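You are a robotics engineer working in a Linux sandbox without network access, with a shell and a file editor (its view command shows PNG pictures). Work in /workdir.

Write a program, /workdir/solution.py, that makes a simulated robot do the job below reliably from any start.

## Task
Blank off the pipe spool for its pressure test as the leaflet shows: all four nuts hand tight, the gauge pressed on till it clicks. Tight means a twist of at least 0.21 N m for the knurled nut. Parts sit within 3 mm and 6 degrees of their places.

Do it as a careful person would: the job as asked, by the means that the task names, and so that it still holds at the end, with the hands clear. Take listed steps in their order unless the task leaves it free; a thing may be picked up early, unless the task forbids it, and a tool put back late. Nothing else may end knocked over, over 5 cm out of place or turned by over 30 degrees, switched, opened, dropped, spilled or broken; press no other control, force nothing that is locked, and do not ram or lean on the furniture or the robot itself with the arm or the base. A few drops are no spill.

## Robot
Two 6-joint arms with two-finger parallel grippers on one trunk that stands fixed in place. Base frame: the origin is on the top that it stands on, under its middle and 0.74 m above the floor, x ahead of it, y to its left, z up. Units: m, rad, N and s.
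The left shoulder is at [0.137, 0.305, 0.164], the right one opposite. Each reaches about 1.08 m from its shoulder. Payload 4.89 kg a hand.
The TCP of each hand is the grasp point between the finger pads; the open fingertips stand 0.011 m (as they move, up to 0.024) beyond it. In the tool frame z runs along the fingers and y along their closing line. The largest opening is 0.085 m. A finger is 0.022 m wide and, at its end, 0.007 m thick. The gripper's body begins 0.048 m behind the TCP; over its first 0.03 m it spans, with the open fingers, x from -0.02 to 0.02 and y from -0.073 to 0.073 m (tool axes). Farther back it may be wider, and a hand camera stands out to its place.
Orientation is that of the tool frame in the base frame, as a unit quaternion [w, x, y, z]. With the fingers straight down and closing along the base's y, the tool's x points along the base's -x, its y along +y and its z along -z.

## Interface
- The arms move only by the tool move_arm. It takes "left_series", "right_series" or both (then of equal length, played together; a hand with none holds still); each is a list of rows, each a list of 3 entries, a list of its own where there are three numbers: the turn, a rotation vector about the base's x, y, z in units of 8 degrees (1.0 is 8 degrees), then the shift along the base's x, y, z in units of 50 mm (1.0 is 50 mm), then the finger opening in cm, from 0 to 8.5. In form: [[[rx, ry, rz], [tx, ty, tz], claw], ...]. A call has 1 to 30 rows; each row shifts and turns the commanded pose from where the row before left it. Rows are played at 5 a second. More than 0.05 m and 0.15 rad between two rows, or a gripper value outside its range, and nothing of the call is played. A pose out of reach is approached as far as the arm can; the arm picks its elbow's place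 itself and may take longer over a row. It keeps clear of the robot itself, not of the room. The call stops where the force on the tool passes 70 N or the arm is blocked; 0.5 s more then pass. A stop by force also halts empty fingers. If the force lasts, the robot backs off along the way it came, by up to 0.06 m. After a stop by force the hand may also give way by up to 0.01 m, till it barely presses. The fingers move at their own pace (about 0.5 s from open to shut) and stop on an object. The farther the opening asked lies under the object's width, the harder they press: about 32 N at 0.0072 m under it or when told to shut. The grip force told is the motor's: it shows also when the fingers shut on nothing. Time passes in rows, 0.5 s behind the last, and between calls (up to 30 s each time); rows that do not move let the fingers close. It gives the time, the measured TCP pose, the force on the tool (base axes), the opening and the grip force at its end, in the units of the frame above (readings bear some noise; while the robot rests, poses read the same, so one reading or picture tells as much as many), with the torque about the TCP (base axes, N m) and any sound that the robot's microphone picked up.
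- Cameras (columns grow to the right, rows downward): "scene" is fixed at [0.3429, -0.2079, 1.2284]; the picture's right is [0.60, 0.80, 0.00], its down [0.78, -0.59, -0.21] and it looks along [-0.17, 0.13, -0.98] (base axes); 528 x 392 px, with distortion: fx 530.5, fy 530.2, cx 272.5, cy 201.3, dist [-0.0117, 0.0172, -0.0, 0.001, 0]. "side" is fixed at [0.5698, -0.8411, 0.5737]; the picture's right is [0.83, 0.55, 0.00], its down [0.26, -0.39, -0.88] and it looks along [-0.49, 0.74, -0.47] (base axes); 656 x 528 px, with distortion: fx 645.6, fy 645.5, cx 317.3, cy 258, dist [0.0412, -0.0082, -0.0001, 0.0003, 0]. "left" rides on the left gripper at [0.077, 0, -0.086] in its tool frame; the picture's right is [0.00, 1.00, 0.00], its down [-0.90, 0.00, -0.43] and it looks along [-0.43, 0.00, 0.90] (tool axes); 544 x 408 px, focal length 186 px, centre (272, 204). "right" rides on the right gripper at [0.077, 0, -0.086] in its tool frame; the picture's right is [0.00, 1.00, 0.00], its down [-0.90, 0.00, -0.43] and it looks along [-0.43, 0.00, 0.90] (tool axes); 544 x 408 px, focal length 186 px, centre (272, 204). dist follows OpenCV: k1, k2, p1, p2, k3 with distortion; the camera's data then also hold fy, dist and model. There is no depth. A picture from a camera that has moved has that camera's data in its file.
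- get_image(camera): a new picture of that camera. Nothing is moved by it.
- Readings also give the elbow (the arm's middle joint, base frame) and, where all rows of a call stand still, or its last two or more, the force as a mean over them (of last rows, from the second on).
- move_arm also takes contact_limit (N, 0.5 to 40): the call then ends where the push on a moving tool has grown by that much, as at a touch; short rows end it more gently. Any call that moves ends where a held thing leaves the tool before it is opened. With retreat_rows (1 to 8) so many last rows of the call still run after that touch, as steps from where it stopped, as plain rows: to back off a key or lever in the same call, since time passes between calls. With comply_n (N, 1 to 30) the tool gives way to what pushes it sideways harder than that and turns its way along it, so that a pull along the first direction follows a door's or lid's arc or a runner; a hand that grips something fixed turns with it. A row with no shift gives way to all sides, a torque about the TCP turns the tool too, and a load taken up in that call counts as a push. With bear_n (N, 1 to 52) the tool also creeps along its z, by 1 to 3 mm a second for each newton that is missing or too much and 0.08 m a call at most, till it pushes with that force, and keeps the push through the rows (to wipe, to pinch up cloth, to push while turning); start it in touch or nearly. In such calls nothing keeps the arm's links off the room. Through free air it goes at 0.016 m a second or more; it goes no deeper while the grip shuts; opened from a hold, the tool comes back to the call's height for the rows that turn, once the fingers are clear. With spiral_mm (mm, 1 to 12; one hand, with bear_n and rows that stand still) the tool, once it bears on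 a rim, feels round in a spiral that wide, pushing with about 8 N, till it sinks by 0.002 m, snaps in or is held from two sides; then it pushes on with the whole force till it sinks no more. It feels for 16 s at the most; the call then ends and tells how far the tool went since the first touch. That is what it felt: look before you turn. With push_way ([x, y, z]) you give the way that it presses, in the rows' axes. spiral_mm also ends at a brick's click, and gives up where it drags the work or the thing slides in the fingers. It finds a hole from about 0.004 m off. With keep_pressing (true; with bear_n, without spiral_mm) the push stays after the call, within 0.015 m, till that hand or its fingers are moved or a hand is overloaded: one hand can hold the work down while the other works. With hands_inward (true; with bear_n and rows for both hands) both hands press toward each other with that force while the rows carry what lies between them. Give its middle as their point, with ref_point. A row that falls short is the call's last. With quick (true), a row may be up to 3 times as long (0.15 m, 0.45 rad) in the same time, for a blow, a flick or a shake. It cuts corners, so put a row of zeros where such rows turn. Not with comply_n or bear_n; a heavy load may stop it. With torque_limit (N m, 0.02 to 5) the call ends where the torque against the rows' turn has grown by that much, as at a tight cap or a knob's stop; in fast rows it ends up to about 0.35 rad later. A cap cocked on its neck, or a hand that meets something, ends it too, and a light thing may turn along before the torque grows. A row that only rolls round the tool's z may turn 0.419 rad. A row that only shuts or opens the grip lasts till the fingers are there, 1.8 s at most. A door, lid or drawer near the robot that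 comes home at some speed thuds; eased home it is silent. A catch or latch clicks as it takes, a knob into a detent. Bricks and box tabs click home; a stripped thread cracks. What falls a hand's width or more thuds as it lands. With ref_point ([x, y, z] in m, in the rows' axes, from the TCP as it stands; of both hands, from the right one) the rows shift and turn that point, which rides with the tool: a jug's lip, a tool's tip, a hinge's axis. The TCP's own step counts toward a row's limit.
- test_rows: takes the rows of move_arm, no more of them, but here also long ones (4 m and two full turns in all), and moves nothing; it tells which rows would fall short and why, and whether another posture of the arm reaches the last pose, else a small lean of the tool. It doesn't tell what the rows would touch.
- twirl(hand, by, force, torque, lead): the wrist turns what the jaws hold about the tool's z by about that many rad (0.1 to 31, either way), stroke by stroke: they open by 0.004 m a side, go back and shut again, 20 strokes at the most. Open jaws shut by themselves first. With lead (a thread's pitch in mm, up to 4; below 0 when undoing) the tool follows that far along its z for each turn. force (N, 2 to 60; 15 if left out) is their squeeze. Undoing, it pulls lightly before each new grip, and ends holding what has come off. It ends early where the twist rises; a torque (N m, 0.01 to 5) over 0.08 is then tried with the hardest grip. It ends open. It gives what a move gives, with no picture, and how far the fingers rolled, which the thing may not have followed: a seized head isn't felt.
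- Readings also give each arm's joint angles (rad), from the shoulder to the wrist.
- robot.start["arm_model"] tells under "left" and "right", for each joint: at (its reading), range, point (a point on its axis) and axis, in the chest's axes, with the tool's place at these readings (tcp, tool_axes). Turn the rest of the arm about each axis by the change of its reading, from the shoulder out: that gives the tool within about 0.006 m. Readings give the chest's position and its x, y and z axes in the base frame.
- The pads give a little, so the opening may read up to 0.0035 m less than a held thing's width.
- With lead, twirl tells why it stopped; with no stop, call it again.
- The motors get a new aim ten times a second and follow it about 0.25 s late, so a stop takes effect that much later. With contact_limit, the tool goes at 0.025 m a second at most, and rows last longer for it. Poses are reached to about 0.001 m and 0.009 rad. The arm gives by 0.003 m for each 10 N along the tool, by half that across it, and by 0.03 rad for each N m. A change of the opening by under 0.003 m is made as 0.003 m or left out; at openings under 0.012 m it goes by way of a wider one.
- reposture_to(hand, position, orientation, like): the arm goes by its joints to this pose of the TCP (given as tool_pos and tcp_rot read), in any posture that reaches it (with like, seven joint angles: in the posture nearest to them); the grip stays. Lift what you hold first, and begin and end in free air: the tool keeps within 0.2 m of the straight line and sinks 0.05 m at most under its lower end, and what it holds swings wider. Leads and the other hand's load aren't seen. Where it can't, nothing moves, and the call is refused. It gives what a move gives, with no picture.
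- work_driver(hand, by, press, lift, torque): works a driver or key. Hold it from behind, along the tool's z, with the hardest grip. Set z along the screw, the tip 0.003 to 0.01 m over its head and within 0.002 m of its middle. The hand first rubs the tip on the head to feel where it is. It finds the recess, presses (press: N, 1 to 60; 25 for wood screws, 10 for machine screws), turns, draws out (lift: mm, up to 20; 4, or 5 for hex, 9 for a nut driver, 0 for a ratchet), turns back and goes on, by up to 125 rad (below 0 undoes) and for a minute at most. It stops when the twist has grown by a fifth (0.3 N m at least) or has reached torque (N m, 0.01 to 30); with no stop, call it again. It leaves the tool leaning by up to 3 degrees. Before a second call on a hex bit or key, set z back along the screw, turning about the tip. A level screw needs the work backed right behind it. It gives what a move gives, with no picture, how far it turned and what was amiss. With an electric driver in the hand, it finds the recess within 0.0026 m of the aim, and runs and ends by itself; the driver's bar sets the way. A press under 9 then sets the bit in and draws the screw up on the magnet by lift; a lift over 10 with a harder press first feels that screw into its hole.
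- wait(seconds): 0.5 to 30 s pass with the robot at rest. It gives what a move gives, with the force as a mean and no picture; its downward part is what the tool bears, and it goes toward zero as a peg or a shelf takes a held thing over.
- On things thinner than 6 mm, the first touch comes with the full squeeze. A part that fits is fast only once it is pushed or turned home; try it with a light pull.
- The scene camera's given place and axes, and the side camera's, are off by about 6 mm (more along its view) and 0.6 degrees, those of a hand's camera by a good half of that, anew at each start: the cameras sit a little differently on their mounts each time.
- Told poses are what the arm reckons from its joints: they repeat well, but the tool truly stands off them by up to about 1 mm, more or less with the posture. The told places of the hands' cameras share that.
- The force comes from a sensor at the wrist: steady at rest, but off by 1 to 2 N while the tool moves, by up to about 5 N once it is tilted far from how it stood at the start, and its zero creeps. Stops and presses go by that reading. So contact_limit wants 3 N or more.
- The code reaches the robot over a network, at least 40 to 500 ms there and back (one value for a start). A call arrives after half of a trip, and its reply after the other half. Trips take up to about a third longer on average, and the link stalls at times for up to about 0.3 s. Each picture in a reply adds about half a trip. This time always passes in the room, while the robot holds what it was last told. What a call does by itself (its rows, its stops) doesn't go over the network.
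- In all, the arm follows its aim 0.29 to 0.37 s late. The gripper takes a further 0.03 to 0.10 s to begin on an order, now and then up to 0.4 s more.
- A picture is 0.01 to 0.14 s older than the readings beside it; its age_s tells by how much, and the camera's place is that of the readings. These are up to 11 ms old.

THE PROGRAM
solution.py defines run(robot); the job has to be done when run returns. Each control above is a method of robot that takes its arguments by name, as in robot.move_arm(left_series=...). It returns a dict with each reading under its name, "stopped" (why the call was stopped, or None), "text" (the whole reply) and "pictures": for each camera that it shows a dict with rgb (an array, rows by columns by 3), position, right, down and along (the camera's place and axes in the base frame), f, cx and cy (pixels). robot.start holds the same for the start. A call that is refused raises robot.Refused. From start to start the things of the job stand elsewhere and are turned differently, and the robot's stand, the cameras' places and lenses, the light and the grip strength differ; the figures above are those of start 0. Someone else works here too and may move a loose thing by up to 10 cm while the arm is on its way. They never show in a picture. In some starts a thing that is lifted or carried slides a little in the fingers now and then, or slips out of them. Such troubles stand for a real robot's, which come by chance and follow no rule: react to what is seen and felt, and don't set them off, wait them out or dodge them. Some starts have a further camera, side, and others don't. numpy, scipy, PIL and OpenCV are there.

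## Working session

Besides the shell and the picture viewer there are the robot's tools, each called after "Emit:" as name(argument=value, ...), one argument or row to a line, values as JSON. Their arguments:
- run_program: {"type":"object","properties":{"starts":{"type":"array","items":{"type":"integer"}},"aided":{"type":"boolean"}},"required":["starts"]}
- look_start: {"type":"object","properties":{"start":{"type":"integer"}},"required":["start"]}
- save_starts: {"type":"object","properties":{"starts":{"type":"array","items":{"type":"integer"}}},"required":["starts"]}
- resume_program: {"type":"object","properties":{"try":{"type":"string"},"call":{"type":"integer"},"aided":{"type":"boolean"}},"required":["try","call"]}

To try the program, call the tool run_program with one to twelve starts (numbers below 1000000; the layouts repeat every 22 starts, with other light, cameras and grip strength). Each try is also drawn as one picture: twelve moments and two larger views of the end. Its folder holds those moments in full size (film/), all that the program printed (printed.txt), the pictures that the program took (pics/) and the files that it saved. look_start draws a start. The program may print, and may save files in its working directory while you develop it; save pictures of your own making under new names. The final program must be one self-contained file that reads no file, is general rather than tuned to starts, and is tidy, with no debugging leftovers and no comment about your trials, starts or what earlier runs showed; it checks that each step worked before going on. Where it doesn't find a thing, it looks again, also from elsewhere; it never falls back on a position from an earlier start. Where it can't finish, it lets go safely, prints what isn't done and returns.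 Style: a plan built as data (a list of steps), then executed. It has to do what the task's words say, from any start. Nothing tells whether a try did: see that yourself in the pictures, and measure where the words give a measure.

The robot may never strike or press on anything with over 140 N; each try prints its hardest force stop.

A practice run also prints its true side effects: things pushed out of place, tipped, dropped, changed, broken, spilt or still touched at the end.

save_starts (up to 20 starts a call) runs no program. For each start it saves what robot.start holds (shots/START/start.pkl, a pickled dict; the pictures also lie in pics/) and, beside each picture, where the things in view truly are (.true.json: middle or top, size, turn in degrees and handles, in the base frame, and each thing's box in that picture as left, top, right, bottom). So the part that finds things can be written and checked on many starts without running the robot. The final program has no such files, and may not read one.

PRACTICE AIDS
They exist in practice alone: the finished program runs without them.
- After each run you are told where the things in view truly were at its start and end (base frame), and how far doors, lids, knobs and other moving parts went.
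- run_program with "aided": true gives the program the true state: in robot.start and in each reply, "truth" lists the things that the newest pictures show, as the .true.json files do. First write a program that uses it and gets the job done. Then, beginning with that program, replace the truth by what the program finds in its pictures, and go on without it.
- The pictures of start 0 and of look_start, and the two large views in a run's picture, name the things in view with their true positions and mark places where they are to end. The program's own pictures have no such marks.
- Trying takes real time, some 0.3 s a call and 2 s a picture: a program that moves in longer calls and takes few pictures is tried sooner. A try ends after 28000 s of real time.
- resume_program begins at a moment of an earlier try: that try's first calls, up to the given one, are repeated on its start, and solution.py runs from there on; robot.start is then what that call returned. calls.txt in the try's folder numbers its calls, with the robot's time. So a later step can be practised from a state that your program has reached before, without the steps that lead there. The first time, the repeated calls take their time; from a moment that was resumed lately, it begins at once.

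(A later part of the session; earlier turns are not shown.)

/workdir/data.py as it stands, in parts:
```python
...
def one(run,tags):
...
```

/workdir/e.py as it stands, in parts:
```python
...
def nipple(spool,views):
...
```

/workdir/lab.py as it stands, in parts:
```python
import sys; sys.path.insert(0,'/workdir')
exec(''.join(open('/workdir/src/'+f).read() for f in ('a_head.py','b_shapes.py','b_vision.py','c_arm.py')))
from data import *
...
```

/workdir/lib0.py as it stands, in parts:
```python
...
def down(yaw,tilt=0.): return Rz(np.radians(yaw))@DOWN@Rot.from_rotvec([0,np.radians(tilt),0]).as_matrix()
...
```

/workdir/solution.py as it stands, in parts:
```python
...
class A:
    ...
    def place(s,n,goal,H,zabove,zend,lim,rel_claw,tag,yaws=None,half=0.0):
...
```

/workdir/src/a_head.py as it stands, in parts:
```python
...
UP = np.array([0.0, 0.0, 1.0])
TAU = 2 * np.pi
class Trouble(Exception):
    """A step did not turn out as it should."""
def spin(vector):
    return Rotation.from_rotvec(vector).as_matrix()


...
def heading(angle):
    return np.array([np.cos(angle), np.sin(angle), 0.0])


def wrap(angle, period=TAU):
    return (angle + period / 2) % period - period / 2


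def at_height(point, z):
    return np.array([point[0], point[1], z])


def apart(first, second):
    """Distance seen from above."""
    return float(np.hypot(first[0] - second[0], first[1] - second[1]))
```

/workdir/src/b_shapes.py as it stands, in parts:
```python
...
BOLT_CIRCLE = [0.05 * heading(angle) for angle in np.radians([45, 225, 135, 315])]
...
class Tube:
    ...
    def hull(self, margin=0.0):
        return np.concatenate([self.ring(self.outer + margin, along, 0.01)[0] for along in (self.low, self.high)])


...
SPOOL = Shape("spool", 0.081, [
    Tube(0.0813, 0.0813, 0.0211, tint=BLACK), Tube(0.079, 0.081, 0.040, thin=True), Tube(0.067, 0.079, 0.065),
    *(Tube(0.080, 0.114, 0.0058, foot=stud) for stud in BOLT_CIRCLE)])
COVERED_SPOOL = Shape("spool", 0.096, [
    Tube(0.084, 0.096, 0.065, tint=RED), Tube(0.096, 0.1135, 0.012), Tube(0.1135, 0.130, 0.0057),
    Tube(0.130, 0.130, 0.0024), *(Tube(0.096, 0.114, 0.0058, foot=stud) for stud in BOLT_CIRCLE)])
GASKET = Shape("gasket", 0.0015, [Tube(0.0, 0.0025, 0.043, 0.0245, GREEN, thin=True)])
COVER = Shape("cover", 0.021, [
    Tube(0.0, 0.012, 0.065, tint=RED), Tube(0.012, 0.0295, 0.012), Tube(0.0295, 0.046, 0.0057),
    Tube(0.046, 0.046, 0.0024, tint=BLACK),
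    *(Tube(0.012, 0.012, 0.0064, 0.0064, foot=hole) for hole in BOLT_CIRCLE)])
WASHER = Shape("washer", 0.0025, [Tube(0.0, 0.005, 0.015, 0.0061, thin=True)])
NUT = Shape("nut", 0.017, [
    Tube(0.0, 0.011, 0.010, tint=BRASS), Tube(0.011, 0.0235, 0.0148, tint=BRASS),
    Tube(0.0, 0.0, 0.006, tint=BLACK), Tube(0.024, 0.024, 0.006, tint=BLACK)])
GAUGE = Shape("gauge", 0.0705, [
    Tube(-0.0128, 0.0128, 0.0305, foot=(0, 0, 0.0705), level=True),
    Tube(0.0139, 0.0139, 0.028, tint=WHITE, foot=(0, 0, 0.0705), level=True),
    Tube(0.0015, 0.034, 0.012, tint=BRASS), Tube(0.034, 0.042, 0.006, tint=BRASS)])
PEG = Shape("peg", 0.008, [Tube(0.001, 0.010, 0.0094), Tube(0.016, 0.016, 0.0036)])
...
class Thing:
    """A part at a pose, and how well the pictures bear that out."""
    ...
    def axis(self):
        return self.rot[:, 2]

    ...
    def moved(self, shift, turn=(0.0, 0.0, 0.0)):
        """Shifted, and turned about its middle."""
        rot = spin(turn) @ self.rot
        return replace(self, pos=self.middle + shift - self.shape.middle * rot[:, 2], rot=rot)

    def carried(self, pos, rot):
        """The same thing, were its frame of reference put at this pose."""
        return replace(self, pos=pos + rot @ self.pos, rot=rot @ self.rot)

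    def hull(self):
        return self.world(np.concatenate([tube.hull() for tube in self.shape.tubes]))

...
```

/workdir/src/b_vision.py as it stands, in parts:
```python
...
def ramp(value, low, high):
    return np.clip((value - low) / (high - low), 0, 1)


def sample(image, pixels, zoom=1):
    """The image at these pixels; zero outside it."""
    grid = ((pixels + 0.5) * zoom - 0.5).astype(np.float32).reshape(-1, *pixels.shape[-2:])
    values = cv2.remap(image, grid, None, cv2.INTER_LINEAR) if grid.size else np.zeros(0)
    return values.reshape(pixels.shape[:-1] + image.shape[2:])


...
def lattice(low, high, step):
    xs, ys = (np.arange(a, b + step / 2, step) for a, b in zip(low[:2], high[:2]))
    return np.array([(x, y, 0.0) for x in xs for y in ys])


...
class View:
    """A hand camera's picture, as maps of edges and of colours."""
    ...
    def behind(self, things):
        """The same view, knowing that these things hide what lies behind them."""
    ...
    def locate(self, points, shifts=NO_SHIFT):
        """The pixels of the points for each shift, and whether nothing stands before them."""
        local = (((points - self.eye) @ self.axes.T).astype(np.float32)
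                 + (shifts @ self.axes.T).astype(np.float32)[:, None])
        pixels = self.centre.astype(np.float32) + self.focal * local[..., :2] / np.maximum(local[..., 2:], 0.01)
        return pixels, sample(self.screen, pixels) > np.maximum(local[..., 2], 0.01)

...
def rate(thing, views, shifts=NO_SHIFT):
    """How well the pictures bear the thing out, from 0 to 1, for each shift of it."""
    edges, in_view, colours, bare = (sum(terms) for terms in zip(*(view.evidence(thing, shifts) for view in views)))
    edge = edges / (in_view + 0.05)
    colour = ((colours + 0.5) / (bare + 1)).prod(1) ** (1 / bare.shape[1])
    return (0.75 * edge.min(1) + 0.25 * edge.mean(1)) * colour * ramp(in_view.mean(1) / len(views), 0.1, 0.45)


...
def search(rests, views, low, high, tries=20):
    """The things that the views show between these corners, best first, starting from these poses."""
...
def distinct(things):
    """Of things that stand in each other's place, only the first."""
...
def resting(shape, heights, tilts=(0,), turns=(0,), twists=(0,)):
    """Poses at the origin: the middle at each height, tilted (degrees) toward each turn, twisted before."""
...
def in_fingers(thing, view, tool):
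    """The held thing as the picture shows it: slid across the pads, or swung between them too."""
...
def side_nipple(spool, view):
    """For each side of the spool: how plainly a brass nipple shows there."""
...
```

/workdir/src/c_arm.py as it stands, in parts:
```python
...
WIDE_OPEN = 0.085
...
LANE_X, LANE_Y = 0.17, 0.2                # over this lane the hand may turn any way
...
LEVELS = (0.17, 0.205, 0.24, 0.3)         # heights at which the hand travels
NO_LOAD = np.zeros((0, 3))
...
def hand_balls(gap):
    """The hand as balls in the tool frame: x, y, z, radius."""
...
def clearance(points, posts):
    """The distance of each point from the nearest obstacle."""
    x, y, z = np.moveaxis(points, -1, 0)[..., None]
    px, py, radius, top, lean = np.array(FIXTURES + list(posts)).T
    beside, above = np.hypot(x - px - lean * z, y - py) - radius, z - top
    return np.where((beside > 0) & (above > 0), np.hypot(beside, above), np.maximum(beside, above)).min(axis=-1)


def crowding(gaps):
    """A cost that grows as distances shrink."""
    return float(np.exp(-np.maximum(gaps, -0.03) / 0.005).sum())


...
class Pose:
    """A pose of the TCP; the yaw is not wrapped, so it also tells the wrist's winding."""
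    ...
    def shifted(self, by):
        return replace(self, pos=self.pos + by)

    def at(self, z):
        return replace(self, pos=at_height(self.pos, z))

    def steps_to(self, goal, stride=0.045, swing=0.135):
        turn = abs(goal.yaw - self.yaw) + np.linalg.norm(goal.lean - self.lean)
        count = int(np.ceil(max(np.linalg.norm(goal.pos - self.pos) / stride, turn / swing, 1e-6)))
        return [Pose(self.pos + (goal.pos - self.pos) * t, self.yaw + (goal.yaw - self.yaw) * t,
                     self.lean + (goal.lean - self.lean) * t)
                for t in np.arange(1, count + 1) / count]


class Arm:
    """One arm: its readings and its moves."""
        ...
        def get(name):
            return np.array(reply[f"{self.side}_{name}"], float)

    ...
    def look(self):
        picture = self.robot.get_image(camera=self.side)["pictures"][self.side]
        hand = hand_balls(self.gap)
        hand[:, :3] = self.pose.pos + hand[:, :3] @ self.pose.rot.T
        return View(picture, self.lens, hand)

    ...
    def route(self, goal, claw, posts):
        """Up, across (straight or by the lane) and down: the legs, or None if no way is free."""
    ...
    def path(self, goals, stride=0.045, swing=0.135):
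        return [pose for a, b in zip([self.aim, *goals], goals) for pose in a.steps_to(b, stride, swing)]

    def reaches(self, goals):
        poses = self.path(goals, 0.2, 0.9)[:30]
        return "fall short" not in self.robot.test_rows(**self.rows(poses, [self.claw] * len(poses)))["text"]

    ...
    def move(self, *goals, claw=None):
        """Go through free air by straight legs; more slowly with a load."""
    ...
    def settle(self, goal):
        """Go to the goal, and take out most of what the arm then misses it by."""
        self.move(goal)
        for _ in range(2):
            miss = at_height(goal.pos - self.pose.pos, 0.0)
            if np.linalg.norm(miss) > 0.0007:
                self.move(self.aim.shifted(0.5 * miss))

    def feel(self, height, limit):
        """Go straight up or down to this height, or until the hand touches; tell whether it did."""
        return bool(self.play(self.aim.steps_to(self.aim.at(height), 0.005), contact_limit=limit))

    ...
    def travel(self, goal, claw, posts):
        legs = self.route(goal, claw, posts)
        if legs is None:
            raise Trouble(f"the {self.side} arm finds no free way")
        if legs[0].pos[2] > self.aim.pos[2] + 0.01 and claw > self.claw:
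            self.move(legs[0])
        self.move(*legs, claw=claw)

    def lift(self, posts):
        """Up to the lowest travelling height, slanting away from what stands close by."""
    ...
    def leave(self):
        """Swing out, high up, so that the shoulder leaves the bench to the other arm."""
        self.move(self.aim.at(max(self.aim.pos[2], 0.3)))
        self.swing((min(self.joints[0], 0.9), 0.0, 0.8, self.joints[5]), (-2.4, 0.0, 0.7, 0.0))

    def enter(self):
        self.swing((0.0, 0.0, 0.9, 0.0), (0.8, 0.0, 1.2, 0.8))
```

```bash
cd /workdir && cat > src/d_job.py <<'E'


# ---------------------------------------------------------------- the job

@dataclass(eq=False)
class Kind:
    """What is known of a kind of part: how to find it, how to hold it, how it goes on."""
    shape: Shape
    count: int
    rests: list             # sets of poses in which it may lie, the likely ones first
    proof: float            # the least score that shows it
    width: float = 0.0      # between the pads
    opening: float = 0.0
    squeeze: float = 0.0
    depth: float = 0.0      # its middle lies this far beyond the TCP
    aside: float = 0.0      # and this far along the closing line
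    seat: float = 0.0       # the height of its foot when it has been put on
    entry: float = 0.0      # how far it slips over the studs or the nipple to get there
    slack: float = 0.006    # if it stays higher than that by this much, it is caught
    push: float = 4.0
    period: float = 0.0     # the turn after which it fits again; 0 if it fits any way round
    slant: float = 0.1      # how far the hand may lean to put it on


def round_by(step):
    return range(0, 360, step)


GASKETS = Kind(GASKET, 1, [resting(GASKET, (0.0015, 0.0095, 0.0175)),
                           resting(GASKET, (0.011, 0.018), (12,), round_by(45))], 0.2,
               width=0.0205, opening=0.034, squeeze=0.015, depth=0.0205, aside=0.0335,
               seat=0.0815, entry=0.004, slack=0.005, slant=0.3)
COVERS = Kind(COVER, 1, [resting(COVER, (0.021,), (0,), range(0, 90, 15)),
                         resting(COVER, (0.026, 0.031), (8,), round_by(60), range(0, 90, 30))], 0.2,
              width=0.024, opening=0.046, squeeze=0.0, depth=0.017,
              seat=0.084, entry=0.031, push=8.0, period=TAU / 4, slant=0.3)
WASHERS = Kind(WASHER, 4, [resting(WASHER, (0.0025, 0.0105, 0.0205)),
                           resting(WASHER, (0.008, 0.016), (22,), round_by(45))
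                           + resting(WASHER, (0.021,), (45,), round_by(45))], 0.3,
               width=0.0295, opening=0.042, squeeze=0.022, depth=0.0195, seat=0.0965, entry=0.0185, slant=0.45)
NUTS = Kind(NUT, 4, [resting(NUT, (0.017, 0.025)),
                     resting(NUT, (0.007, 0.015), (180,)) + resting(NUT, (0.015, 0.023), (64, 90), round_by(30))
                     + resting(NUT, (0.021,), (25, 155), round_by(45))], 0.12,
            width=0.0295, opening=0.041, squeeze=0.022, depth=0.015, seat=0.1116, entry=0.005, slack=0.003)
GAUGES = Kind(GAUGE, 1, [resting(GAUGE, (0.0785,), (0,), round_by(90)),
                         resting(GAUGE, (0.0705, 0.0785), (0,), round_by(20)),
                         resting(GAUGE, (0.014, 0.022, 0.034), (90,), round_by(20), round_by(90))], 0.13,
              width=0.0625, opening=WIDE_OPEN, squeeze=0.0, depth=0.0065,
              seat=0.116, entry=0.014, push=9.0, period=TAU)
PEGS = Kind(PEG, 4, [resting(PEG, (0.016,))], 0.14)
KINDS = {kind.shape: kind for kind in (GAUGES, COVERS, GASKETS, NUTS, WASHERS, PEGS)}

CENTRE = np.zeros(3)
BOARD = 0.008                           # the thickness of the board that the parts lie on
PITCH_RANGE = np.radians([-30, 65])     # of the hand about its closing line; positive lifts the camera
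FEELERS = [(0, 0), (0, 0), (1.6, 0), (-1.6, 0), (0, 1.6), (0, -1.6), (3.2, 0), (-3.2, 0)]   # mm, tool axes
THREAD_LEAD = 0.0015 / TAU
NUT_HOME = 0.1015                       # the height of a nut's foot on its washer
TIGHT, AMPLY_TIGHT = 0.21, 0.32         # N m


def pitch_cost(pitch):
    return 2 * (pitch / PITCH_RANGE[int(pitch > 0)]) ** 2


def setting_down(twist):
    """For a thing held with this twist: cost and pitch of the best way to stand it, or else lay it, down."""
    return min((3 * abs(rest) + pitch_cost(pitch), pitch)
               for rest in (0.0, -TAU / 4, TAU / 4, TAU / 2) for pitch in [wrap(rest - twist)]
               if PITCH_RANGE[0] <= pitch <= PITCH_RANGE[1])


def pitched(yaw, pitch):
    return Pose(CENTRE, yaw, pitch * heading(yaw + TAU / 4))


class Job:
    """What is known of the bench, and the steps that change it."""

    def __init__(self, robot):
        self.robot = robot
        self.arm, self.other = sorted((Arm(robot, side) for side in ("left", "right")),
                                      key=lambda arm: -abs(arm.pose.pos[1]))
        self.nipple = np.zeros(4)       # evidence of the side nipple on each side of the spool
        self.loose = []                 # things on the bench, as last seen
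        self.fitted = []                # things on the spool, in the spool's frame
        self.held = None                # the thing in the fingers, in the tool frame
        self.surveys = {}               # the latest views of each area
        self.phantoms = []              # places where a close look showed nothing
        self.missed = []                # grips that failed
        self.tried = set()

    # What stands where

    def on_spool(self, thing):
        return thing.carried(self.arm.spool.pos, self.arm.spool.rot)

    def fixed(self):
        return [self.arm.spool, *map(self.on_spool, self.fitted)] if self.arm.spool else []

    def posts(self, but=None):
        return [post for thing in self.fixed() + self.loose if thing is not but for post in thing.posts()]

    def known(self, kind):
        return [thing for thing in self.loose if thing.shape is kind.shape]

    def missing(self, kind):
        return kind.count - sum(thing.shape is kind.shape for thing in self.fitted)

    def has(self, kind, place):
        return any(thing.shape is kind.shape and apart(thing.pos, place) < 0.01 for thing in self.fitted)

    # Getting about

    def choose(self, options, claw, posts):
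        """Of these pairs of pose and cost, the cheapest and least cramped that the arm can get to."""
        rated = []
        for pose, cost in options:
            gaps = self.arm.gaps([pose.shifted(z * UP) for z in (0.0, 0.02, 0.05)], claw, posts)
            if gaps.min() > -0.001:
                rated.append((cost + crowding(gaps) + 0.05 * abs(pose.yaw - self.arm.aim.yaw), pose))
        for _, pose in sorted(rated, key=lambda pair: pair[0])[:12]:
            if self.arm.route(pose, claw, self.posts()):
                return pose
        raise Trouble("there is no room for the hand")

    def look_from(self, options, claw=WIDE_OPEN):
        self.arm.travel(self.choose(options, claw, self.posts()), claw, self.posts())
        return self.arm.look()

    def take_up(self, side):
        """Work on this side of the bench (+1 left, -1 right) with the arm from the other one."""
        if side * self.arm.pivots[0, 1] > 0:
            self.arm.leave()
            self.arm, self.other = self.other, self.arm
            self.arm.enter()
        self.find_spool()

    def get_ready(self):
        for arm in (self.other, self.arm):
            arm.move(arm.aim.at(0.42))
        self.other.leave()
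        self.arm.enter()

    # Looking

    def find_spool(self):
        """Find the spool, and learn from views round it how the camera sits on its mount."""
        arm = self.arm
        if arm.spool:
            return
        again = arm.side in self.tried
        self.tried.add(arm.side)
        views = [self.look_from([(Pose(np.array([LANE_X, 0.0, 0.33]), yaw), 0.0)
                                 for yaw in ((-2.0, 2.0) if again else (0.0,))])]
        rough = [self.other.spool] if self.other.spool else search(
            resting(SPOOL, (SPOOL.middle,), (0,), range(-40, 45, 10)), views,
            np.array([0.0, -0.2, 0.0]), np.array([0.3, 0.2, 0.0]), tries=6)
        if not rough or rough[0].score < 0.1:
            raise Trouble("the spool is not in view")
        spool = replace(rough[0], pos=at_height(rough[0].pos, 0.0), rot=spin(UP * rough[0].yaw),
                        shape=COVERED_SPOOL if self.has(COVERS, CENTRE) else SPOOL)
        yaws = arm.yaws(spool.pos)
        for index, yaw in enumerate(np.linspace(yaws[0] + 0.1, yaws[-1] - 0.1, 5)):
            views.append(self.look_from([
                (Pose(at_height(spool.pos, z) + ahead * heading(yaw), yaw), 10 * z + 5 * ahead)
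                for z in ((0.23, 0.26) if (index + again) % 2 else (0.17, 0.2, 0.24))
                for ahead in (-0.01, 0.01, 0.03, 0.05)]))
        lens, spool = calibrate(spool, views)
        if spool.score < 0.2:
            raise Trouble("the views of the spool do not agree")
        arm.lens, arm.spool = lens, replace(spool, shape=SPOOL)

    def scan(self, views, middle, half, wanted):
        """Note the things that the views show in this area; the wanted kind is sought in all its poses."""
        fresh = []
        for kind in KINDS.values():
            others = self.fixed() + [thing for thing in self.loose if thing.shape not in (kind.shape, PEG)]
            screened = [view.behind(others) for view in views]
            expected = self.missing(kind) - sum(apart(thing.middle, middle) > np.hypot(*half[:2])
                                                for thing in self.known(kind))
            found = []
            for rests in kind.rests if kind is wanted else kind.rests[:1]:
                if sum(thing.score > 2 * kind.proof for thing in found) < max(expected, kind is wanted):
                    found += search(rests, screened, middle - half, middle + half, 2 + 4 * expected + len(rests) // 4)
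            found = [thing for thing in distinct(sorted(found, key=lambda thing: -thing.score))
                     if thing.score > kind.proof
                     and all(np.linalg.norm(thing.middle - other.middle) > 0.012 for other in others + self.phantoms)]
            kept = distinct(found + self.known(kind))[:self.missing(kind)]
            self.loose = [thing for thing in self.loose if thing.shape is not kind.shape] + kept
            fresh += [thing for thing in kept if thing in found]
        return fresh

    def survey(self, side, wanted, again=False):
        """Look over one side of the bench, or (side 0) over the top of the spool, from two places."""
        self.take_up(side)
        spool = self.arm.spool
        if side:
            middle, half = np.array([spool.pos[0], side * 0.21, 0.0]), np.array([0.235, 0.235, 0.0])
        else:
            middle = at_height(spool.pos, 0.096 if self.has(COVERS, CENTRE) else SPOOL.middle)
            half = np.array([0.06, 0.06, 0.0])
        shifts = (-0.07, 0.07) if again else (0.0, 0.0)
        turns = sorted((0.0, TAU / 2), key=lambda turn: abs(wrap(turn - self.arm.aim.yaw)))
        views = [self.look_from([(Pose(at_height(middle, z) + (0.0, shift, 0.0), yaw), 10 * z + 3 * abs(wrap(yaw - turn)))
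                                 for z in (0.22, 0.26) for yaw in self.arm.yaws(middle, turn, TAU / 12)])
                 for turn, shift in zip(turns, shifts)]
        self.surveys[side] = views
        self.nipple += sum(side_nipple(spool, view) for view in views)
        self.scan(views, middle, half, wanted)

    def areas(self):
        side = -np.sign(self.arm.pivots[0, 1])
        return sorted((side, 0, -side), key=lambda area: area == 0 or area in self.surveys)

    def find(self, kind):
        """A loose thing of this kind; the bench is searched when some are not accounted for."""
        for lap, side in enumerate(2 * self.areas()):
            if len(self.known(kind)) >= (self.missing(kind) if lap < 3 else 1):
                break
            self.survey(side, kind, again=lap >= 3)
        if not self.known(kind):
            raise Trouble(f"no loose {kind.shape.name} is in view")
        thing = min(self.known(kind), key=lambda thing: apart(thing.middle, self.arm.spool.pos))
        self.take_up(np.sign(thing.middle[1]) if abs(thing.middle[1]) > 0.06 and thing.pos[2] < 0.06 else 0)
        return thing

    def vantages(self, thing, height, asides, yaw):
        """Poses from which to look at the thing; those that turn the hand or hide the thing cost more."""
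        posts = self.posts(but=thing)
        for turn, aside in product(self.arm.yaws(thing.middle, yaw, 0.35), asides):
            pose = Pose(at_height(thing.middle + aside * heading(turn + TAU / 4), height), turn)
            sight = np.linspace(pose.pos + pose.rot @ (0.077, 0.0, -0.086), thing.middle + 0.02 * UP, 15)
            yield pose, 0.3 * abs(turn - yaw) + 4 * float(ramp(clearance(sight, posts).min(), 0.012, -0.005))

    def close_up(self, kind, thing):
        """The thing as two near views show it."""
        for _ in range(3):
            yaw = min(self.grips(kind, thing), key=lambda pair: pair[1] + 0.05 * abs(pair[0].yaw - self.arm.aim.yaw)
                      + crowding(self.arm.gaps([pair[0]], kind.opening, self.posts(but=thing))))[0].yaw
            top = thing.hull()[:, 2].max()
            hover = max(top + 0.045, thing.middle[2] + 0.075)
            views = [self.look_from(self.vantages(thing, height, asides, yaw), max(kind.opening, 0.06))
                     for height, asides in ((max(hover + 0.04, 0.19), (-0.05, 0.05)), (hover, (0.0,)))]
            self.loose.remove(thing)
            level = 0.0 if thing.hull()[:, 2].min() < 0.06 else thing.hull()[:, 2].min()
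            seen = [one for one in self.scan(views, at_height(thing.middle, level), np.array([0.04, 0.04, 0.0]), kind)
                    if one.shape is kind.shape and rate(one, views[1:])[0] > 0.5 * kind.proof]
            if not seen:
                self.phantoms = self.phantoms[-3:] + [thing] * (thing.score < 1.5 * kind.proof)
                raise Trouble(f"the {kind.shape.name} is not where it was")
            thing, before = min(seen, key=lambda one: apart(one.middle, thing.middle)), thing
            if apart(thing.middle, before.middle) < 0.015:
                break
        return thing

    # Picking up

    def grips(self, kind, thing):
        """Poses, with their costs, in which the fingers close level and square to the thing's axis."""
        lowest = thing.hull()[:, 2].min()
        floor = lowest if lowest > 0.06 else BOARD * (lowest > BOARD / 2)
        tips = hand_balls(kind.width)
        if np.sin(thing.tilt) > 0.08:
            yaws = self.arm.yaws(thing.middle, np.arctan2(thing.axis[1], thing.axis[0]), TAU / 2)
        elif kind.period:
            yaws = self.arm.yaws(thing.middle, thing.yaw, min(kind.period, TAU / 2))
        else:
            yaws = self.arm.yaws(thing.middle, 0.0, 0.13 if thing.tilt < 0.1 else 0.35)
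        for yaw in yaws:
            tilt = np.arctan2(thing.axis @ heading(yaw), thing.axis[2]) if thing.tilt > 0.08 else 0.0
            pitches = {float(np.clip(tilt, *PITCH_RANGE)), *(np.radians(range(-30, 66, 5)) if tilt else ())}
            for pitch, side in product(pitches, (-1, 1) if kind.aside else (1,)):
                pose = pitched(yaw, pitch)
                pose.pos = thing.middle + pose.rot @ (0.0, side * kind.aside, -kind.depth)
                lowest_tip = (pose.pos[2] + tips[:, :3] @ pose.rot[2] - tips[:, 3]).min()
                cost = pitch_cost(pitch) + setting_down(tilt - pitch)[0] + 0.5 * (pitch != tilt)
                cost += 4 * sum(apart(pose.pos, miss.pos) < 0.01 and abs(wrap(yaw - miss.yaw, TAU / 2)) < 0.4
                                for miss in self.missed)
                yield pose.shifted(UP * max(0.0, floor + 0.0012 - lowest_tip)), cost

    def pick(self, kind):
        thing = self.close_up(kind, self.find(kind))
        arm, others = self.arm, self.posts(but=thing)
        grip = self.choose(self.grips(kind, thing), kind.opening, others)
        hover = grip.shifted(UP * (thing.hull()[:, 2].max() - thing.middle[2] + 0.035))
        if apart(hover.pos, arm.aim.pos) > 0.05 or arm.gaps(arm.path([hover], 0.01), arm.claw, others).min() < 0.003:
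            arm.travel(hover, kind.opening, self.posts())
        arm.move(hover, claw=kind.opening)
        arm.settle(hover)
        self.missed.append(grip)
        self.loose.remove(thing)
        if arm.feel(grip.pos[2], 5.0):
            if arm.pose.pos[2] > grip.pos[2] + 0.004:
                raise Trouble(f"the hand met something on its way down to the {kind.shape.name}")
            arm.move(arm.aim.at(arm.pose.pos[2] + 0.001))
        arm.grip(kind.squeeze)
        if arm.gap < (0.02 if kind is GAUGES else kind.width - 0.004) or arm.gap > kind.width + 0.005:
            raise Trouble(f"the fingers did not get the {kind.shape.name}")
        self.missed.pop()
        rot = arm.pose.rot
        held = thing.carried(-rot.T @ arm.pose.pos, rot.T)
        self.hold(held.moved((0.0, np.sign(held.middle[1]) * kind.aside - held.middle[1], 0.0)))
        arm.lift(others)

    def hold(self, thing):
        self.held = thing
        self.arm.load = NO_LOAD if thing is None else thing.hull()[::2]

    def holding(self):
        return self.held is not None and self.arm.gap > max(KINDS[self.held.shape].squeeze, 0.01) + 0.0025

    def twist(self):
        """How far the held thing's axis is turned, about the closing line, from the tool's."""
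        return float(np.arctan2(-self.held.axis[0], -self.held.axis[2]))

    def watch_held(self):
        """See how the held thing sits in the fingers now."""
        pos, rot = self.arm.pose.pos, self.arm.pose.rot
        seen = in_fingers(self.held.carried(pos, rot), self.arm.look(), rot)
        if not self.holding():
            raise Trouble(f"the {seen.shape.name} has left the fingers")
        if seen.score > 0.08:
            self.hold(seen.carried(-rot.T @ pos, rot.T))

    def let_go(self):
        """Open the fingers and rise clear."""
        kind = KINDS[self.held.shape] if self.held else None
        self.hold(None)
        self.arm.grip(kind.opening if kind else min(max(self.arm.gap + 0.008, self.arm.claw), WIDE_OPEN))
        self.arm.move(self.arm.aim.at(max(self.arm.aim.pos[2] + 0.05, LEVELS[0])))

    # Putting down

    def free_sites(self, radius):
        """Places on the bench that the latest views show as flat and bare."""
        posts = self.posts()
        patch = np.array([point for point in lattice((-radius, -radius), (radius, radius), 0.002)
                          if np.hypot(*point[:2]) < radius]) + UP * BOARD / 2
        views = self.surveys.get(-np.sign(self.arm.pivots[0, 1]), [])
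        sites = lattice((0.0, -0.33), (0.26, 0.33), 0.02)
        roughness = np.full(len(sites), np.inf)
        for view in views:
            pixels, free = view.behind(self.fixed()).locate(patch, sites)
            rough = np.sort(np.linalg.norm(sample(view.ridges, pixels, 2), axis=-1), axis=1)[:, -len(patch) // 25:]
            roughness = np.where(free.all(1), np.minimum(roughness, rough.mean(1)), roughness)
        roughness[clearance(sites + 0.003 * UP, posts + [(0.0, 0.0, 0.0, 0.0, 0.0)]) < 0.0035] = np.inf
        return [(sites[index], roughness[index]) for index in np.argsort(roughness)[:40] if roughness[index] < 0.5]

    def put_aside(self):
        """Set the held thing down on a free spot of the bench, as nearly upright as the hand can turn it."""
        arm, held, kind = self.arm, self.held, KINDS[self.held.shape]
        pitch = setting_down(self.twist())[1]
        options = []
        for site, roughness in self.free_sites(held.shape.radius + 0.008):
            for yaw in arm.yaws(site, 0.0, 0.5):
                pose = pitched(yaw, pitch)
                there = held.carried(CENTRE, pose.rot)
                pose.pos = at_height(site - there.middle, BOARD + 0.004 - there.hull()[:, 2].min())
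                options.append((pose, 5 * roughness))
        pose = self.choose(options, kind.opening, self.posts())
        arm.travel(pose.shifted(0.02 * UP), arm.claw, self.posts())
        if not arm.feel(pose.pos[2] - BOARD - 0.01, kind.push):
            raise Trouble("the bench did not take the part")
        self.loose.append(replace(held.carried(arm.pose.pos, arm.pose.rot), score=1.0))
        self.let_go()

    # Putting on

    def placings(self, kind, goal):
        """Poses, with their costs, that bring the held thing to the goal."""
        twist = self.twist() if abs(self.twist()) > 0.07 else 0.0
        first = goal.yaw - self.held.carried(CENTRE, pitched(0.0, -twist).rot).yaw if kind.period else 0.0
        for yaw in self.arm.yaws(goal.pos, first, kind.period or 0.13):
            pose = pitched(yaw, -twist)
            yield pose.shifted(goal.pos - pose.rot @ self.held.pos), 0.0

    def seat(self, kind, goal):
        """Lower the held thing over the studs or the nipple; where it catches, feel round for the way in."""
        arm = self.arm
        uprights = [post for post in self.posts() if post[3] > goal.pos[2] + 0.004 and apart(post, goal.pos) > 0.01]
        load, arm.load = arm.load, NO_LOAD
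        pose = self.choose(self.placings(kind, goal), kind.opening, uprights)
        arm.load = load
        above = max(kind.entry, 0.118 - goal.pos[2]) + 0.007
        arm.travel(pose.shifted(UP * (above + 0.01)), arm.claw, self.posts())
        for x, y in FEELERS:
            self.watch_held()
            if abs(self.twist()) > kind.slant:
                break
            pose = min(self.placings(kind, goal), key=lambda pair: abs(pair[0].yaw - pose.yaw))[0]
            arm.settle(pose.shifted(pose.rot @ (x / 1000, y / 1000, 0.0) + UP * above))
            arm.feel(pose.pos[2] - 0.005, kind.push)
            if not self.holding():
                raise Trouble(f"the {kind.shape.name} has left the fingers")
            if arm.pose.pos[2] < pose.pos[2] + kind.slack:
                return
            arm.move(arm.aim.at(max(arm.pose.pos[2] + 0.004, pose.pos[2] + above)))
        raise Trouble(f"the {kind.shape.name} does not go on")

    def shows(self, goal):
        """Whether a look from above shows the thing at its place."""
        kind = KINDS[goal.shape]
        for asides in ((0.0,), (-0.04, 0.04)):
            height = goal.hull()[:, 2].max() + 0.08
            view = self.look_from(self.vantages(goal, height, asides, self.arm.aim.yaw), max(kind.opening, 0.06))
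            seen = nudged(goal, view.behind([thing for thing in self.fixed() if thing.shape is NUT]), 0.003)
            if seen.score > 0.7 * kind.proof and apart(seen.middle, goal.middle) < 0.004 + 0.003 * (kind is GASKETS):
                return True
        return False

    def put_on(self, kind, place):
        """Fetch a part, stand it upright if it has tumbled, put it on the spool and see that it is there."""
        part = Thing(kind.shape, at_height(place, kind.seat))
        if (kind, *place) not in self.tried or not self.shows(self.on_spool(part)):
            self.pick(kind)
            while abs(self.twist()) > kind.slant:
                self.put_aside()
                self.pick(kind)
            self.seat(kind, self.on_spool(part))
            self.tried.add((kind, *place))
            if kind is GAUGES:
                self.press_home()
            self.let_go()
            if not self.shows(self.on_spool(part)):
                raise Trouble(f"the {kind.shape.name} is not seen in its place")
        self.fitted.append(part)

    def press_home(self):
        """Push the gauge down till it clicks, and try it with a light pull."""
        arm = self.arm
        for _ in range(2):
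            touch = arm.pose.pos[2]
            for _ in range(10):
                arm.play([arm.aim.shifted(-0.002 * UP)] * 2)
                if "heard" in arm.text or arm.force[2] > 42:
                    break
            arm.move(arm.aim.at(arm.pose.pos[2]))
            if arm.feel(touch + 0.008, 5.0):
                arm.move(arm.aim.at(arm.pose.pos[2] - 0.001))
                return
            arm.feel(touch - 0.005, GAUGES.push)
        raise Trouble("the gauge does not click home")

    def face_spool(self):
        """Turn the spool's frame so that its x points away from the side nipple, as the dial is to."""
        for lap, side in enumerate(2 * self.areas()):
            if np.sort(self.nipple)[-1] > 3 * np.sort(self.nipple)[-2] + 0.2:
                turn = spin(UP * (self.nipple.argmax() + 2) * TAU / 4)
                self.nipple = np.roll(self.nipple, 2 - self.nipple.argmax())
                self.fitted = [thing.carried(CENTRE, turn.T) for thing in self.fitted]
                for arm in (self.arm, self.other):
                    arm.spool = arm.spool and replace(arm.spool, rot=arm.spool.rot @ turn)
                return
            self.survey(side, None, again=lap >= 3)
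        raise Trouble("the spool's side nipple is not in view")

    # Turning the nuts

    def nut_at(self, place):
        return next(thing for thing in self.fitted if thing.shape is NUT and apart(thing.pos, place) < 0.01)

    def reach_nut(self, nut):
        """Bring the open fingers round a nut, at the start of their longest free turn; tell where that ends."""
        arm, there = self.arm, self.on_spool(nut)
        pos = there.middle + UP * NUTS.depth
        posts = [post for post in self.posts() if apart(post, pos) > 0.01 and post[3] > 0.105 or post[2] < 0.05]
        posts = [post for post in posts if apart(post, pos) > 0.01]
        yaws = arm.yaws(pos, 0.0, 0.1)
        free = [arm.gaps([Pose(at_height(pos, 0.133), yaw)], NUTS.opening, posts).min() > 0.003 for yaw in yaws]
        span = max((run[1:] if index else run
                    for index, run in enumerate(np.split(yaws, np.flatnonzero(~np.array(free))))), key=len)
        while len(span) > 8:
            top, bottom = Pose(pos, span[-1]), Pose(pos, span[0])
            if not arm.route(top, NUTS.opening, self.posts()):
                span = span[:-2]
            elif not arm.reaches([top.at(LEVELS[0]), top, bottom]):
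                span = span[2:]
            else:
                arm.travel(top.shifted(0.035 * UP), NUTS.opening, self.posts())
                arm.settle(top.shifted(0.035 * UP))
                if arm.feel(pos[2], 5.0):
                    raise Trouble("the hand met something on its way down to the nut")
                return bottom.yaw
        raise Trouble("there is no room to turn the nut")

    def regrip(self, pose, claw):
        """Open, turn the hand back to this pose and close on the nut."""
        arm = self.arm
        back = arm.aim.steps_to(pose, swing=0.41)
        arm.play([arm.aim, *back, pose, pose], [NUTS.opening] * (len(back) + 2) + [claw])
        if abs(arm.gap - NUTS.width) > 0.003:
            raise Trouble("the nut is not between the fingers")

    def run_down(self, place):
        """Spin a nut down its stud, stroke by stroke, until it meets the washer."""
        arm, nut = self.arm, self.nut_at(place)
        end = self.reach_nut(nut)
        top, turned, stalls = arm.aim, 0.0, 0
        while turned < 60 and stalls < 2:
            self.regrip(top.at(self.on_spool(nut).middle[2] + NUTS.depth), 0.025)
            bottom = replace(arm.aim.shifted(-UP * THREAD_LEAD * (top.yaw - end)), yaw=end)
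            stop = arm.play(arm.aim.steps_to(bottom, swing=0.41), torque_limit=0.1)
            stroke = top.yaw - arm.pose.yaw
            turned += stroke
            nut.pos = at_height(nut.pos, max(nut.pos[2] - THREAD_LEAD * stroke, NUT_HOME))
            stalls = stalls + 1 + (nut.pos[2] < NUT_HOME + 0.002) if stop else 0
        self.let_go()
        if not stalls or nut.pos[2] > NUT_HOME + 0.003:
            raise Trouble("the nut does not run down to its washer")

    def tighten(self, place):
        """Turn a nut on with the hardest grip, in small steps, measuring the twist."""
        arm, nut = self.arm, self.nut_at(place)
        end = self.reach_nut(nut)
        top, tare, twists = arm.aim, arm.torque[2], [0.0]
        for _ in range(3):
            self.regrip(top, 0.0)
            while arm.aim.yaw > max(end, top.yaw - 1.0) and sorted(twists)[-2:][0] < AMPLY_TIGHT:
                arm.play([replace(arm.aim, yaw=arm.aim.yaw - 0.06)] * 2)
                twists.append(arm.torque[2] - tare)
            if max(twists) > AMPLY_TIGHT:
                break
        self.let_go()
        if max(twists) < TIGHT + 0.03:
            raise Trouble(f"the nut took a twist of only {max(twists):.2f} N m")

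    # When things go wrong

    def recover(self):
        """Put down what is still held, and get the hand clear."""
        if self.holding():
            self.arm.move(self.arm.aim.at(max(self.arm.aim.pos[2] + 0.04, LEVELS[0])))
            self.put_aside()
        else:
            self.let_go()

    def stand_clear(self):
        if self.holding():
            self.arm.feel(0.0, 4.0)
        self.let_go()
        self.arm.move(self.arm.aim.at(0.32), claw=WIDE_OPEN)


# ---------------------------------------------------------------- the plan

STUDS = list(enumerate(BOLT_CIRCLE, 1))
PLAN = [
    ("get the arms ready", Job.get_ready),
    ("find the spool", Job.find_spool),
    ("lay the gasket on", Job.put_on, GASKETS, CENTRE),
    ("put the cover on", Job.put_on, COVERS, CENTRE),
    *((f"put washer {number} on", Job.put_on, WASHERS, stud) for number, stud in STUDS),
    *(step for number, stud in STUDS for step in ((f"put nut {number} on", Job.put_on, NUTS, stud),
                                                  (f"run nut {number} down", Job.run_down, stud))),
    *((f"tighten nut {number}", Job.tighten, stud) for number, stud in STUDS),
    ("see which way the gauge is to face", Job.face_spool),
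    ("press the gauge on", Job.put_on, GAUGES, CENTRE),
]
ATTEMPTS = 7


def attempt(job, title, action, *details):
    """Do one action; tell whether it worked."""
    try:
        action(job, *details)
        return True
    except (Trouble, job.robot.Refused) as trouble:
        print(f"{title}: {trouble}")
        return False


def run(robot):
    job = Job(robot)
    left = list(PLAN)
    failures = 0
    while left and failures < ATTEMPTS:
        if attempt(job, *left[0]):
            left, failures = left[1:], 0
        else:
            failures += 1
            attempt(job, "get clear", Job.recover)
    attempt(job, "stand clear", Job.stand_clear)
    print("Not done: " + "; ".join(step[0] for step in left) if left else "Done.")
E
cat > src/x_dev.py <<'E'


# ---- development logging (not part of the final program)
import pickle, time, traceback
LOG=[]; T0=time.time(); STATE={'clock':0,'truth':None,'step':''}
def say(*x):
    open('say.txt','a').write(' '.join(map(str,['%4.0f/%4.0f'%(STATE['clock'],time.time()-T0),*[np.round(v,4) if isinstance(v,(float,np.ndarray)) else v for v in x]]))+'\n')
def ds(t): return '%s(%.4f %.4f %.4f t%.0f y%.0f s%.2f)'%(t.shape.name,*t.middle,np.degrees(t.tilt),np.degrees(t.yaw),t.score)
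def truth_of(t):
    L=[u for u in STATE['truth'] or [] if t.shape.name in u['name']]
    if not L: return ''
    u=min(L,key=lambda u:np.linalg.norm(u['centre']-t.middle)); c={'gasket':.0015,'cover':.023,'washer':.0025,'nut':.012,'gauge':.051}.get(t.shape.name,0)
    return 'err %s true tilt %s yaw %s'%(np.round((t.pos+c*t.axis-u['centre'])*1000,1),u['tilt'],u['yaw'])
_read=Arm.read
def read(s,r):
    _read(s,r); STATE['clock']=r['clock']
    for l in s.text.split('\n'):
        if 'heard' in l: say('   ',l[:100])
Arm.read=read
def look(s):
    r=s.robot.get_image(camera=s.side); p=r['pictures'][s.side]; STATE['truth']=r.get('truth')
    hand=hand_balls(s.gap); hand[:,:3]=s.pose.pos+hand[:,:3]@s.pose.rot.T
    LOG.append(dict(tag=STATE['step'],side=s.side,cam={k:v for k,v in p.items() if k!='rgb'},sum=int(p['rgb'].astype(int).sum()),pos=s.pose.pos,rot=s.pose.rot,gap=s.gap,truth=STATE['truth'],lens=s.lens,
        spool=s.spool and (s.spool.pos,s.spool.rot)))
    pickle.dump(LOG,open('log.pkl','wb'))
    return View(p,s.lens,hand)
Arm.look=look
def hook(cls,name,after):
    f=getattr(cls,name)
    def g(s,*a,**k):
        t=time.process_time(); r=f(s,*a,**k); after(s,r,time.process_time()-t,*a,**k); return r
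    setattr(cls,name,g)
def pz(p): return '%s y%.2f l%.0f'%(np.round(p.pos,4),p.yaw,np.degrees(p.lean@heading(p.yaw+TAU/4)))
hook(Job,'scan',lambda s,r,dt,v,m,h,w:say('  scan #%d %.1fs'%(len(LOG)-1,dt),*[ds(t) for t in r]))
hook(Job,'close_up',lambda s,r,dt,*a:say('  close',ds(r),truth_of(r)))
hook(Job,'watch_held',lambda s,r,dt:say('  held #%d'%(len(LOG)-1),np.round(s.held.middle*1000,1),'tw %.0f s%.2f'%(np.degrees(s.twist()),s.held.score),truth_of(s.held.carried(s.arm.pose.pos,s.arm.pose.rot))))
hook(Arm,'feel',lambda s,r,dt,h,l:say('  feel',h,r,pz(s.pose),s.force))
hook(Arm,'grip',lambda s,r,dt,c:say('  grip',c,s.gap))
hook(Job,'shows',lambda s,r,dt,g:say('  shows #%d'%(len(LOG)-1),r,ds(STATE['nudged']),truth_of(g)))
hook(Job,'regrip',lambda s,r,dt,*a:None)
_nudged=nudged
def nudged(*a):
    STATE['nudged']=_nudged(*a); return STATE['nudged']
_cal=calibrate
def calibrate(*a):
    r=_cal(*a); say('  calib',r[0]*1000,ds(r[1])); return r
_play=Arm.play
def play(s,poses,claws=None,**g):
    r=_play(s,poses,claws,**g)
    if 'torque_limit' in g: say('  stroke',pz(s.pose),s.force,s.torque[2],r and r[:60])
    elif STATE['step'].startswith('tighten') and len(poses)==2 and s.claw==0: say('  tw',s.pose.yaw,s.torque[2],s.force)
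    elif STATE['step'].startswith('press') and len(poses)==2 and s.claw==0: say('  push',s.pose.pos[2],s.force)
    return r
Arm.play=play
_attempt=attempt
def attempt(job,title,action,*d):
    STATE['step']=title; say(title)
    def act(*a):
        try: action(*a)
        except Exception as e:
            say('!! '+repr(e)[:200],'@',[f.name for f in traceback.extract_tb(e.__traceback__) if f.name not in('g','act')],pz(job.arm.pose)); raise
    r=_attempt(job,title,act,*d)
    if title.startswith('see which'): say('  nipple',job.nipple)
    return r
E
cat > mk.sh <<'E'
#!/bin/sh
cd /workdir/src && cat a_head.py b_shapes.py b_vision.py c_arm.py d_job.py "$@" > ../solution.py && python -c "import ast;ast.parse(open('../solution.py').read())" && wc -l ../solution.py
E
chmod +x mk.sh; ./mk.sh x_dev.py; sed -i "s/('a_head.py','b_shapes.py','b_vision.py','c_arm.py')/('a_head.py','b_shapes.py','b_vision.py','c_arm.py','d_job.py')/" lab.py; python -c "
from lab import *
print([[len(r) for r in k.rests] for k in KINDS.values()])"
```

```text
1427 ../solution.py
[[4, 36, 216], [6, 36], [3, 16], [2, 66], [3, 24], [1]]
```

Emit:
run_program(
  starts=[0,1],
  aided=true,
)

```text
start 0: the program ran to its end; ended at 1385 s after 478 calls; force stops 0; side effects: none; picture: runs/019_start0/film.png
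truly, at the start (base frame, m): fibre gasket middle [0.035, -0.29, 0.018], turned 90.0 degrees; test cover middle [0.206, -0.312, 0.023], turned 111.0 degrees; thick washer middle [0.177, 0.087, 0.021], turned 90.0 degrees; thick washer middle [0.177, 0.149, 0.021], turned 90.0 degrees; thick washer middle [0.177, 0.211, 0.021], turned 90.0 degrees; thick washer middle [0.177, 0.273, 0.021], turned 90.0 degrees; knurled nut middle [0.124, 0.093, 0.02], turned 81.0 degrees; knurled nut middle [0.102, 0.162, 0.02], turned 101.0 degrees; knurled nut middle [0.061, 0.232, 0.02], turned 86.0 degrees; knurled nut middle [0.124, 0.217, 0.02], turned 63.0 degrees; pressure gauge middle [0.051, 0.15, 0.059], turned 90.0 degrees
truly, at the end (base frame, m): fibre gasket middle [0.1, -0.079, 0.083], turned 151.0 degrees; test cover middle [0.206, -0.312, 0.023], turned 111.0 degrees; thick washer middle [0.177, 0.087, 0.021], turned 90.0 degrees; thick washer middle [0.177, 0.149, 0.021], turned 90.0 degrees; thick washer middle [0.177, 0.211, 0.021], turned 90.0 degrees; thick washer middle [0.177, 0.273, 0.021], turned 90.0 degrees; knurled nut middle [0.124, 0.093, 0.02], turned 81.0 degrees; knurled nut middle [0.102, 0.162, 0.02], turned 101.0 degrees; knurled nut middle [0.061, 0.232, 0.02], turned 86.0 degrees; knurled nut middle [0.124, 0.217, 0.02], turned 63.0 degrees; pressure gauge middle [0.051, 0.15, 0.059], turned 90.0 degrees
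lay the gasket on: the left arm was held up: stopped in row 4 (left hand): the held thing left the tool; the commanded pose is now the measured one
lay the gasket on: the gasket has left the fingers
lay the gasket on: no loose gasket is in view
lay the gasket on: no loose gasket is in view
lay the gasket on: no loose gasket is in view
lay the gasket on: no loose gasket is in view
lay the gasket on: no loose gasket is in view
Not done: lay the gasket on; put the cover on; put washer 1 on; put washer 2 on; put washer 3 on; put washer 4 on; put nut 1 on; run nut 1 down; put nut 2 on; run nut 2 down; put nut 3 on; run nut 3 down; put nut 4 on; run nut 4 down; tighten nut 1; tighten nut 2; tighten nut 3; tighten nut 4; see which way the gauge is to face; press the gauge on

start 1: the program ran to its end; ended at 1144 s after 617 calls; force stops 0; side effects: none; picture: runs/019_start1/film.png
truly, at the start (base frame, m): fibre gasket middle [0.215, 0.29, 0.018], turned -90.0 degrees; test cover middle [0.044, 0.244, 0.023], turned -63.0 degrees; thick washer middle [0.073, -0.087, 0.021], turned -90.0 degrees; thick washer middle [0.073, -0.148, 0.021], turned -92.0 degrees; thick washer middle [0.073, -0.211, 0.021], turned -90.0 degrees; thick washer middle [0.073, -0.273, 0.021], turned -90.0 degrees; knurled nut middle [0.139, -0.092, 0.02], turned -90.0 degrees; knurled nut middle [0.148, -0.141, 0.02], turned -101.0 degrees; knurled nut middle [0.135, -0.211, 0.02], turned -69.0 degrees; knurled nut middle [0.137, -0.267, 0.02], turned -100.0 degrees; pressure gauge middle [0.199, -0.15, 0.059], turned -90.0 degrees; leaflet middle [0.424, -0.036, 0.133], turned -101.0 degrees
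truly, at the end (base frame, m): fibre gasket middle [0.15, 0.08, 0.082], turned -90.0 degrees; test cover middle [0.15, 0.08, 0.107], turned -90.0 degrees; thick washer middle [0.185, 0.115, 0.098], turned -113.0 degrees; thick washer middle [0.114, 0.044, 0.098], turned -92.0 degrees; thick washer middle [0.114, 0.116, 0.098], turned -165.0 degrees; thick washer middle [0.185, 0.045, 0.098], turned -16.0 degrees; knurled nut middle [0.185, 0.115, 0.113], turned -106.0 degrees; knurled nut middle [0.115, 0.045, 0.113], turned -79.0 degrees; knurled nut middle [0.115, 0.115, 0.113], turned -64.0 degrees; knurled nut middle [0.185, 0.045, 0.113], turned -139.0 degrees; pressure gauge middle [0.15, 0.08, 0.165], turned -90.0 degrees; leaflet middle [0.424, -0.036, 0.133], turned -101.0 degrees
put nut 1 on: the fingers did not get the nut
Done.
```

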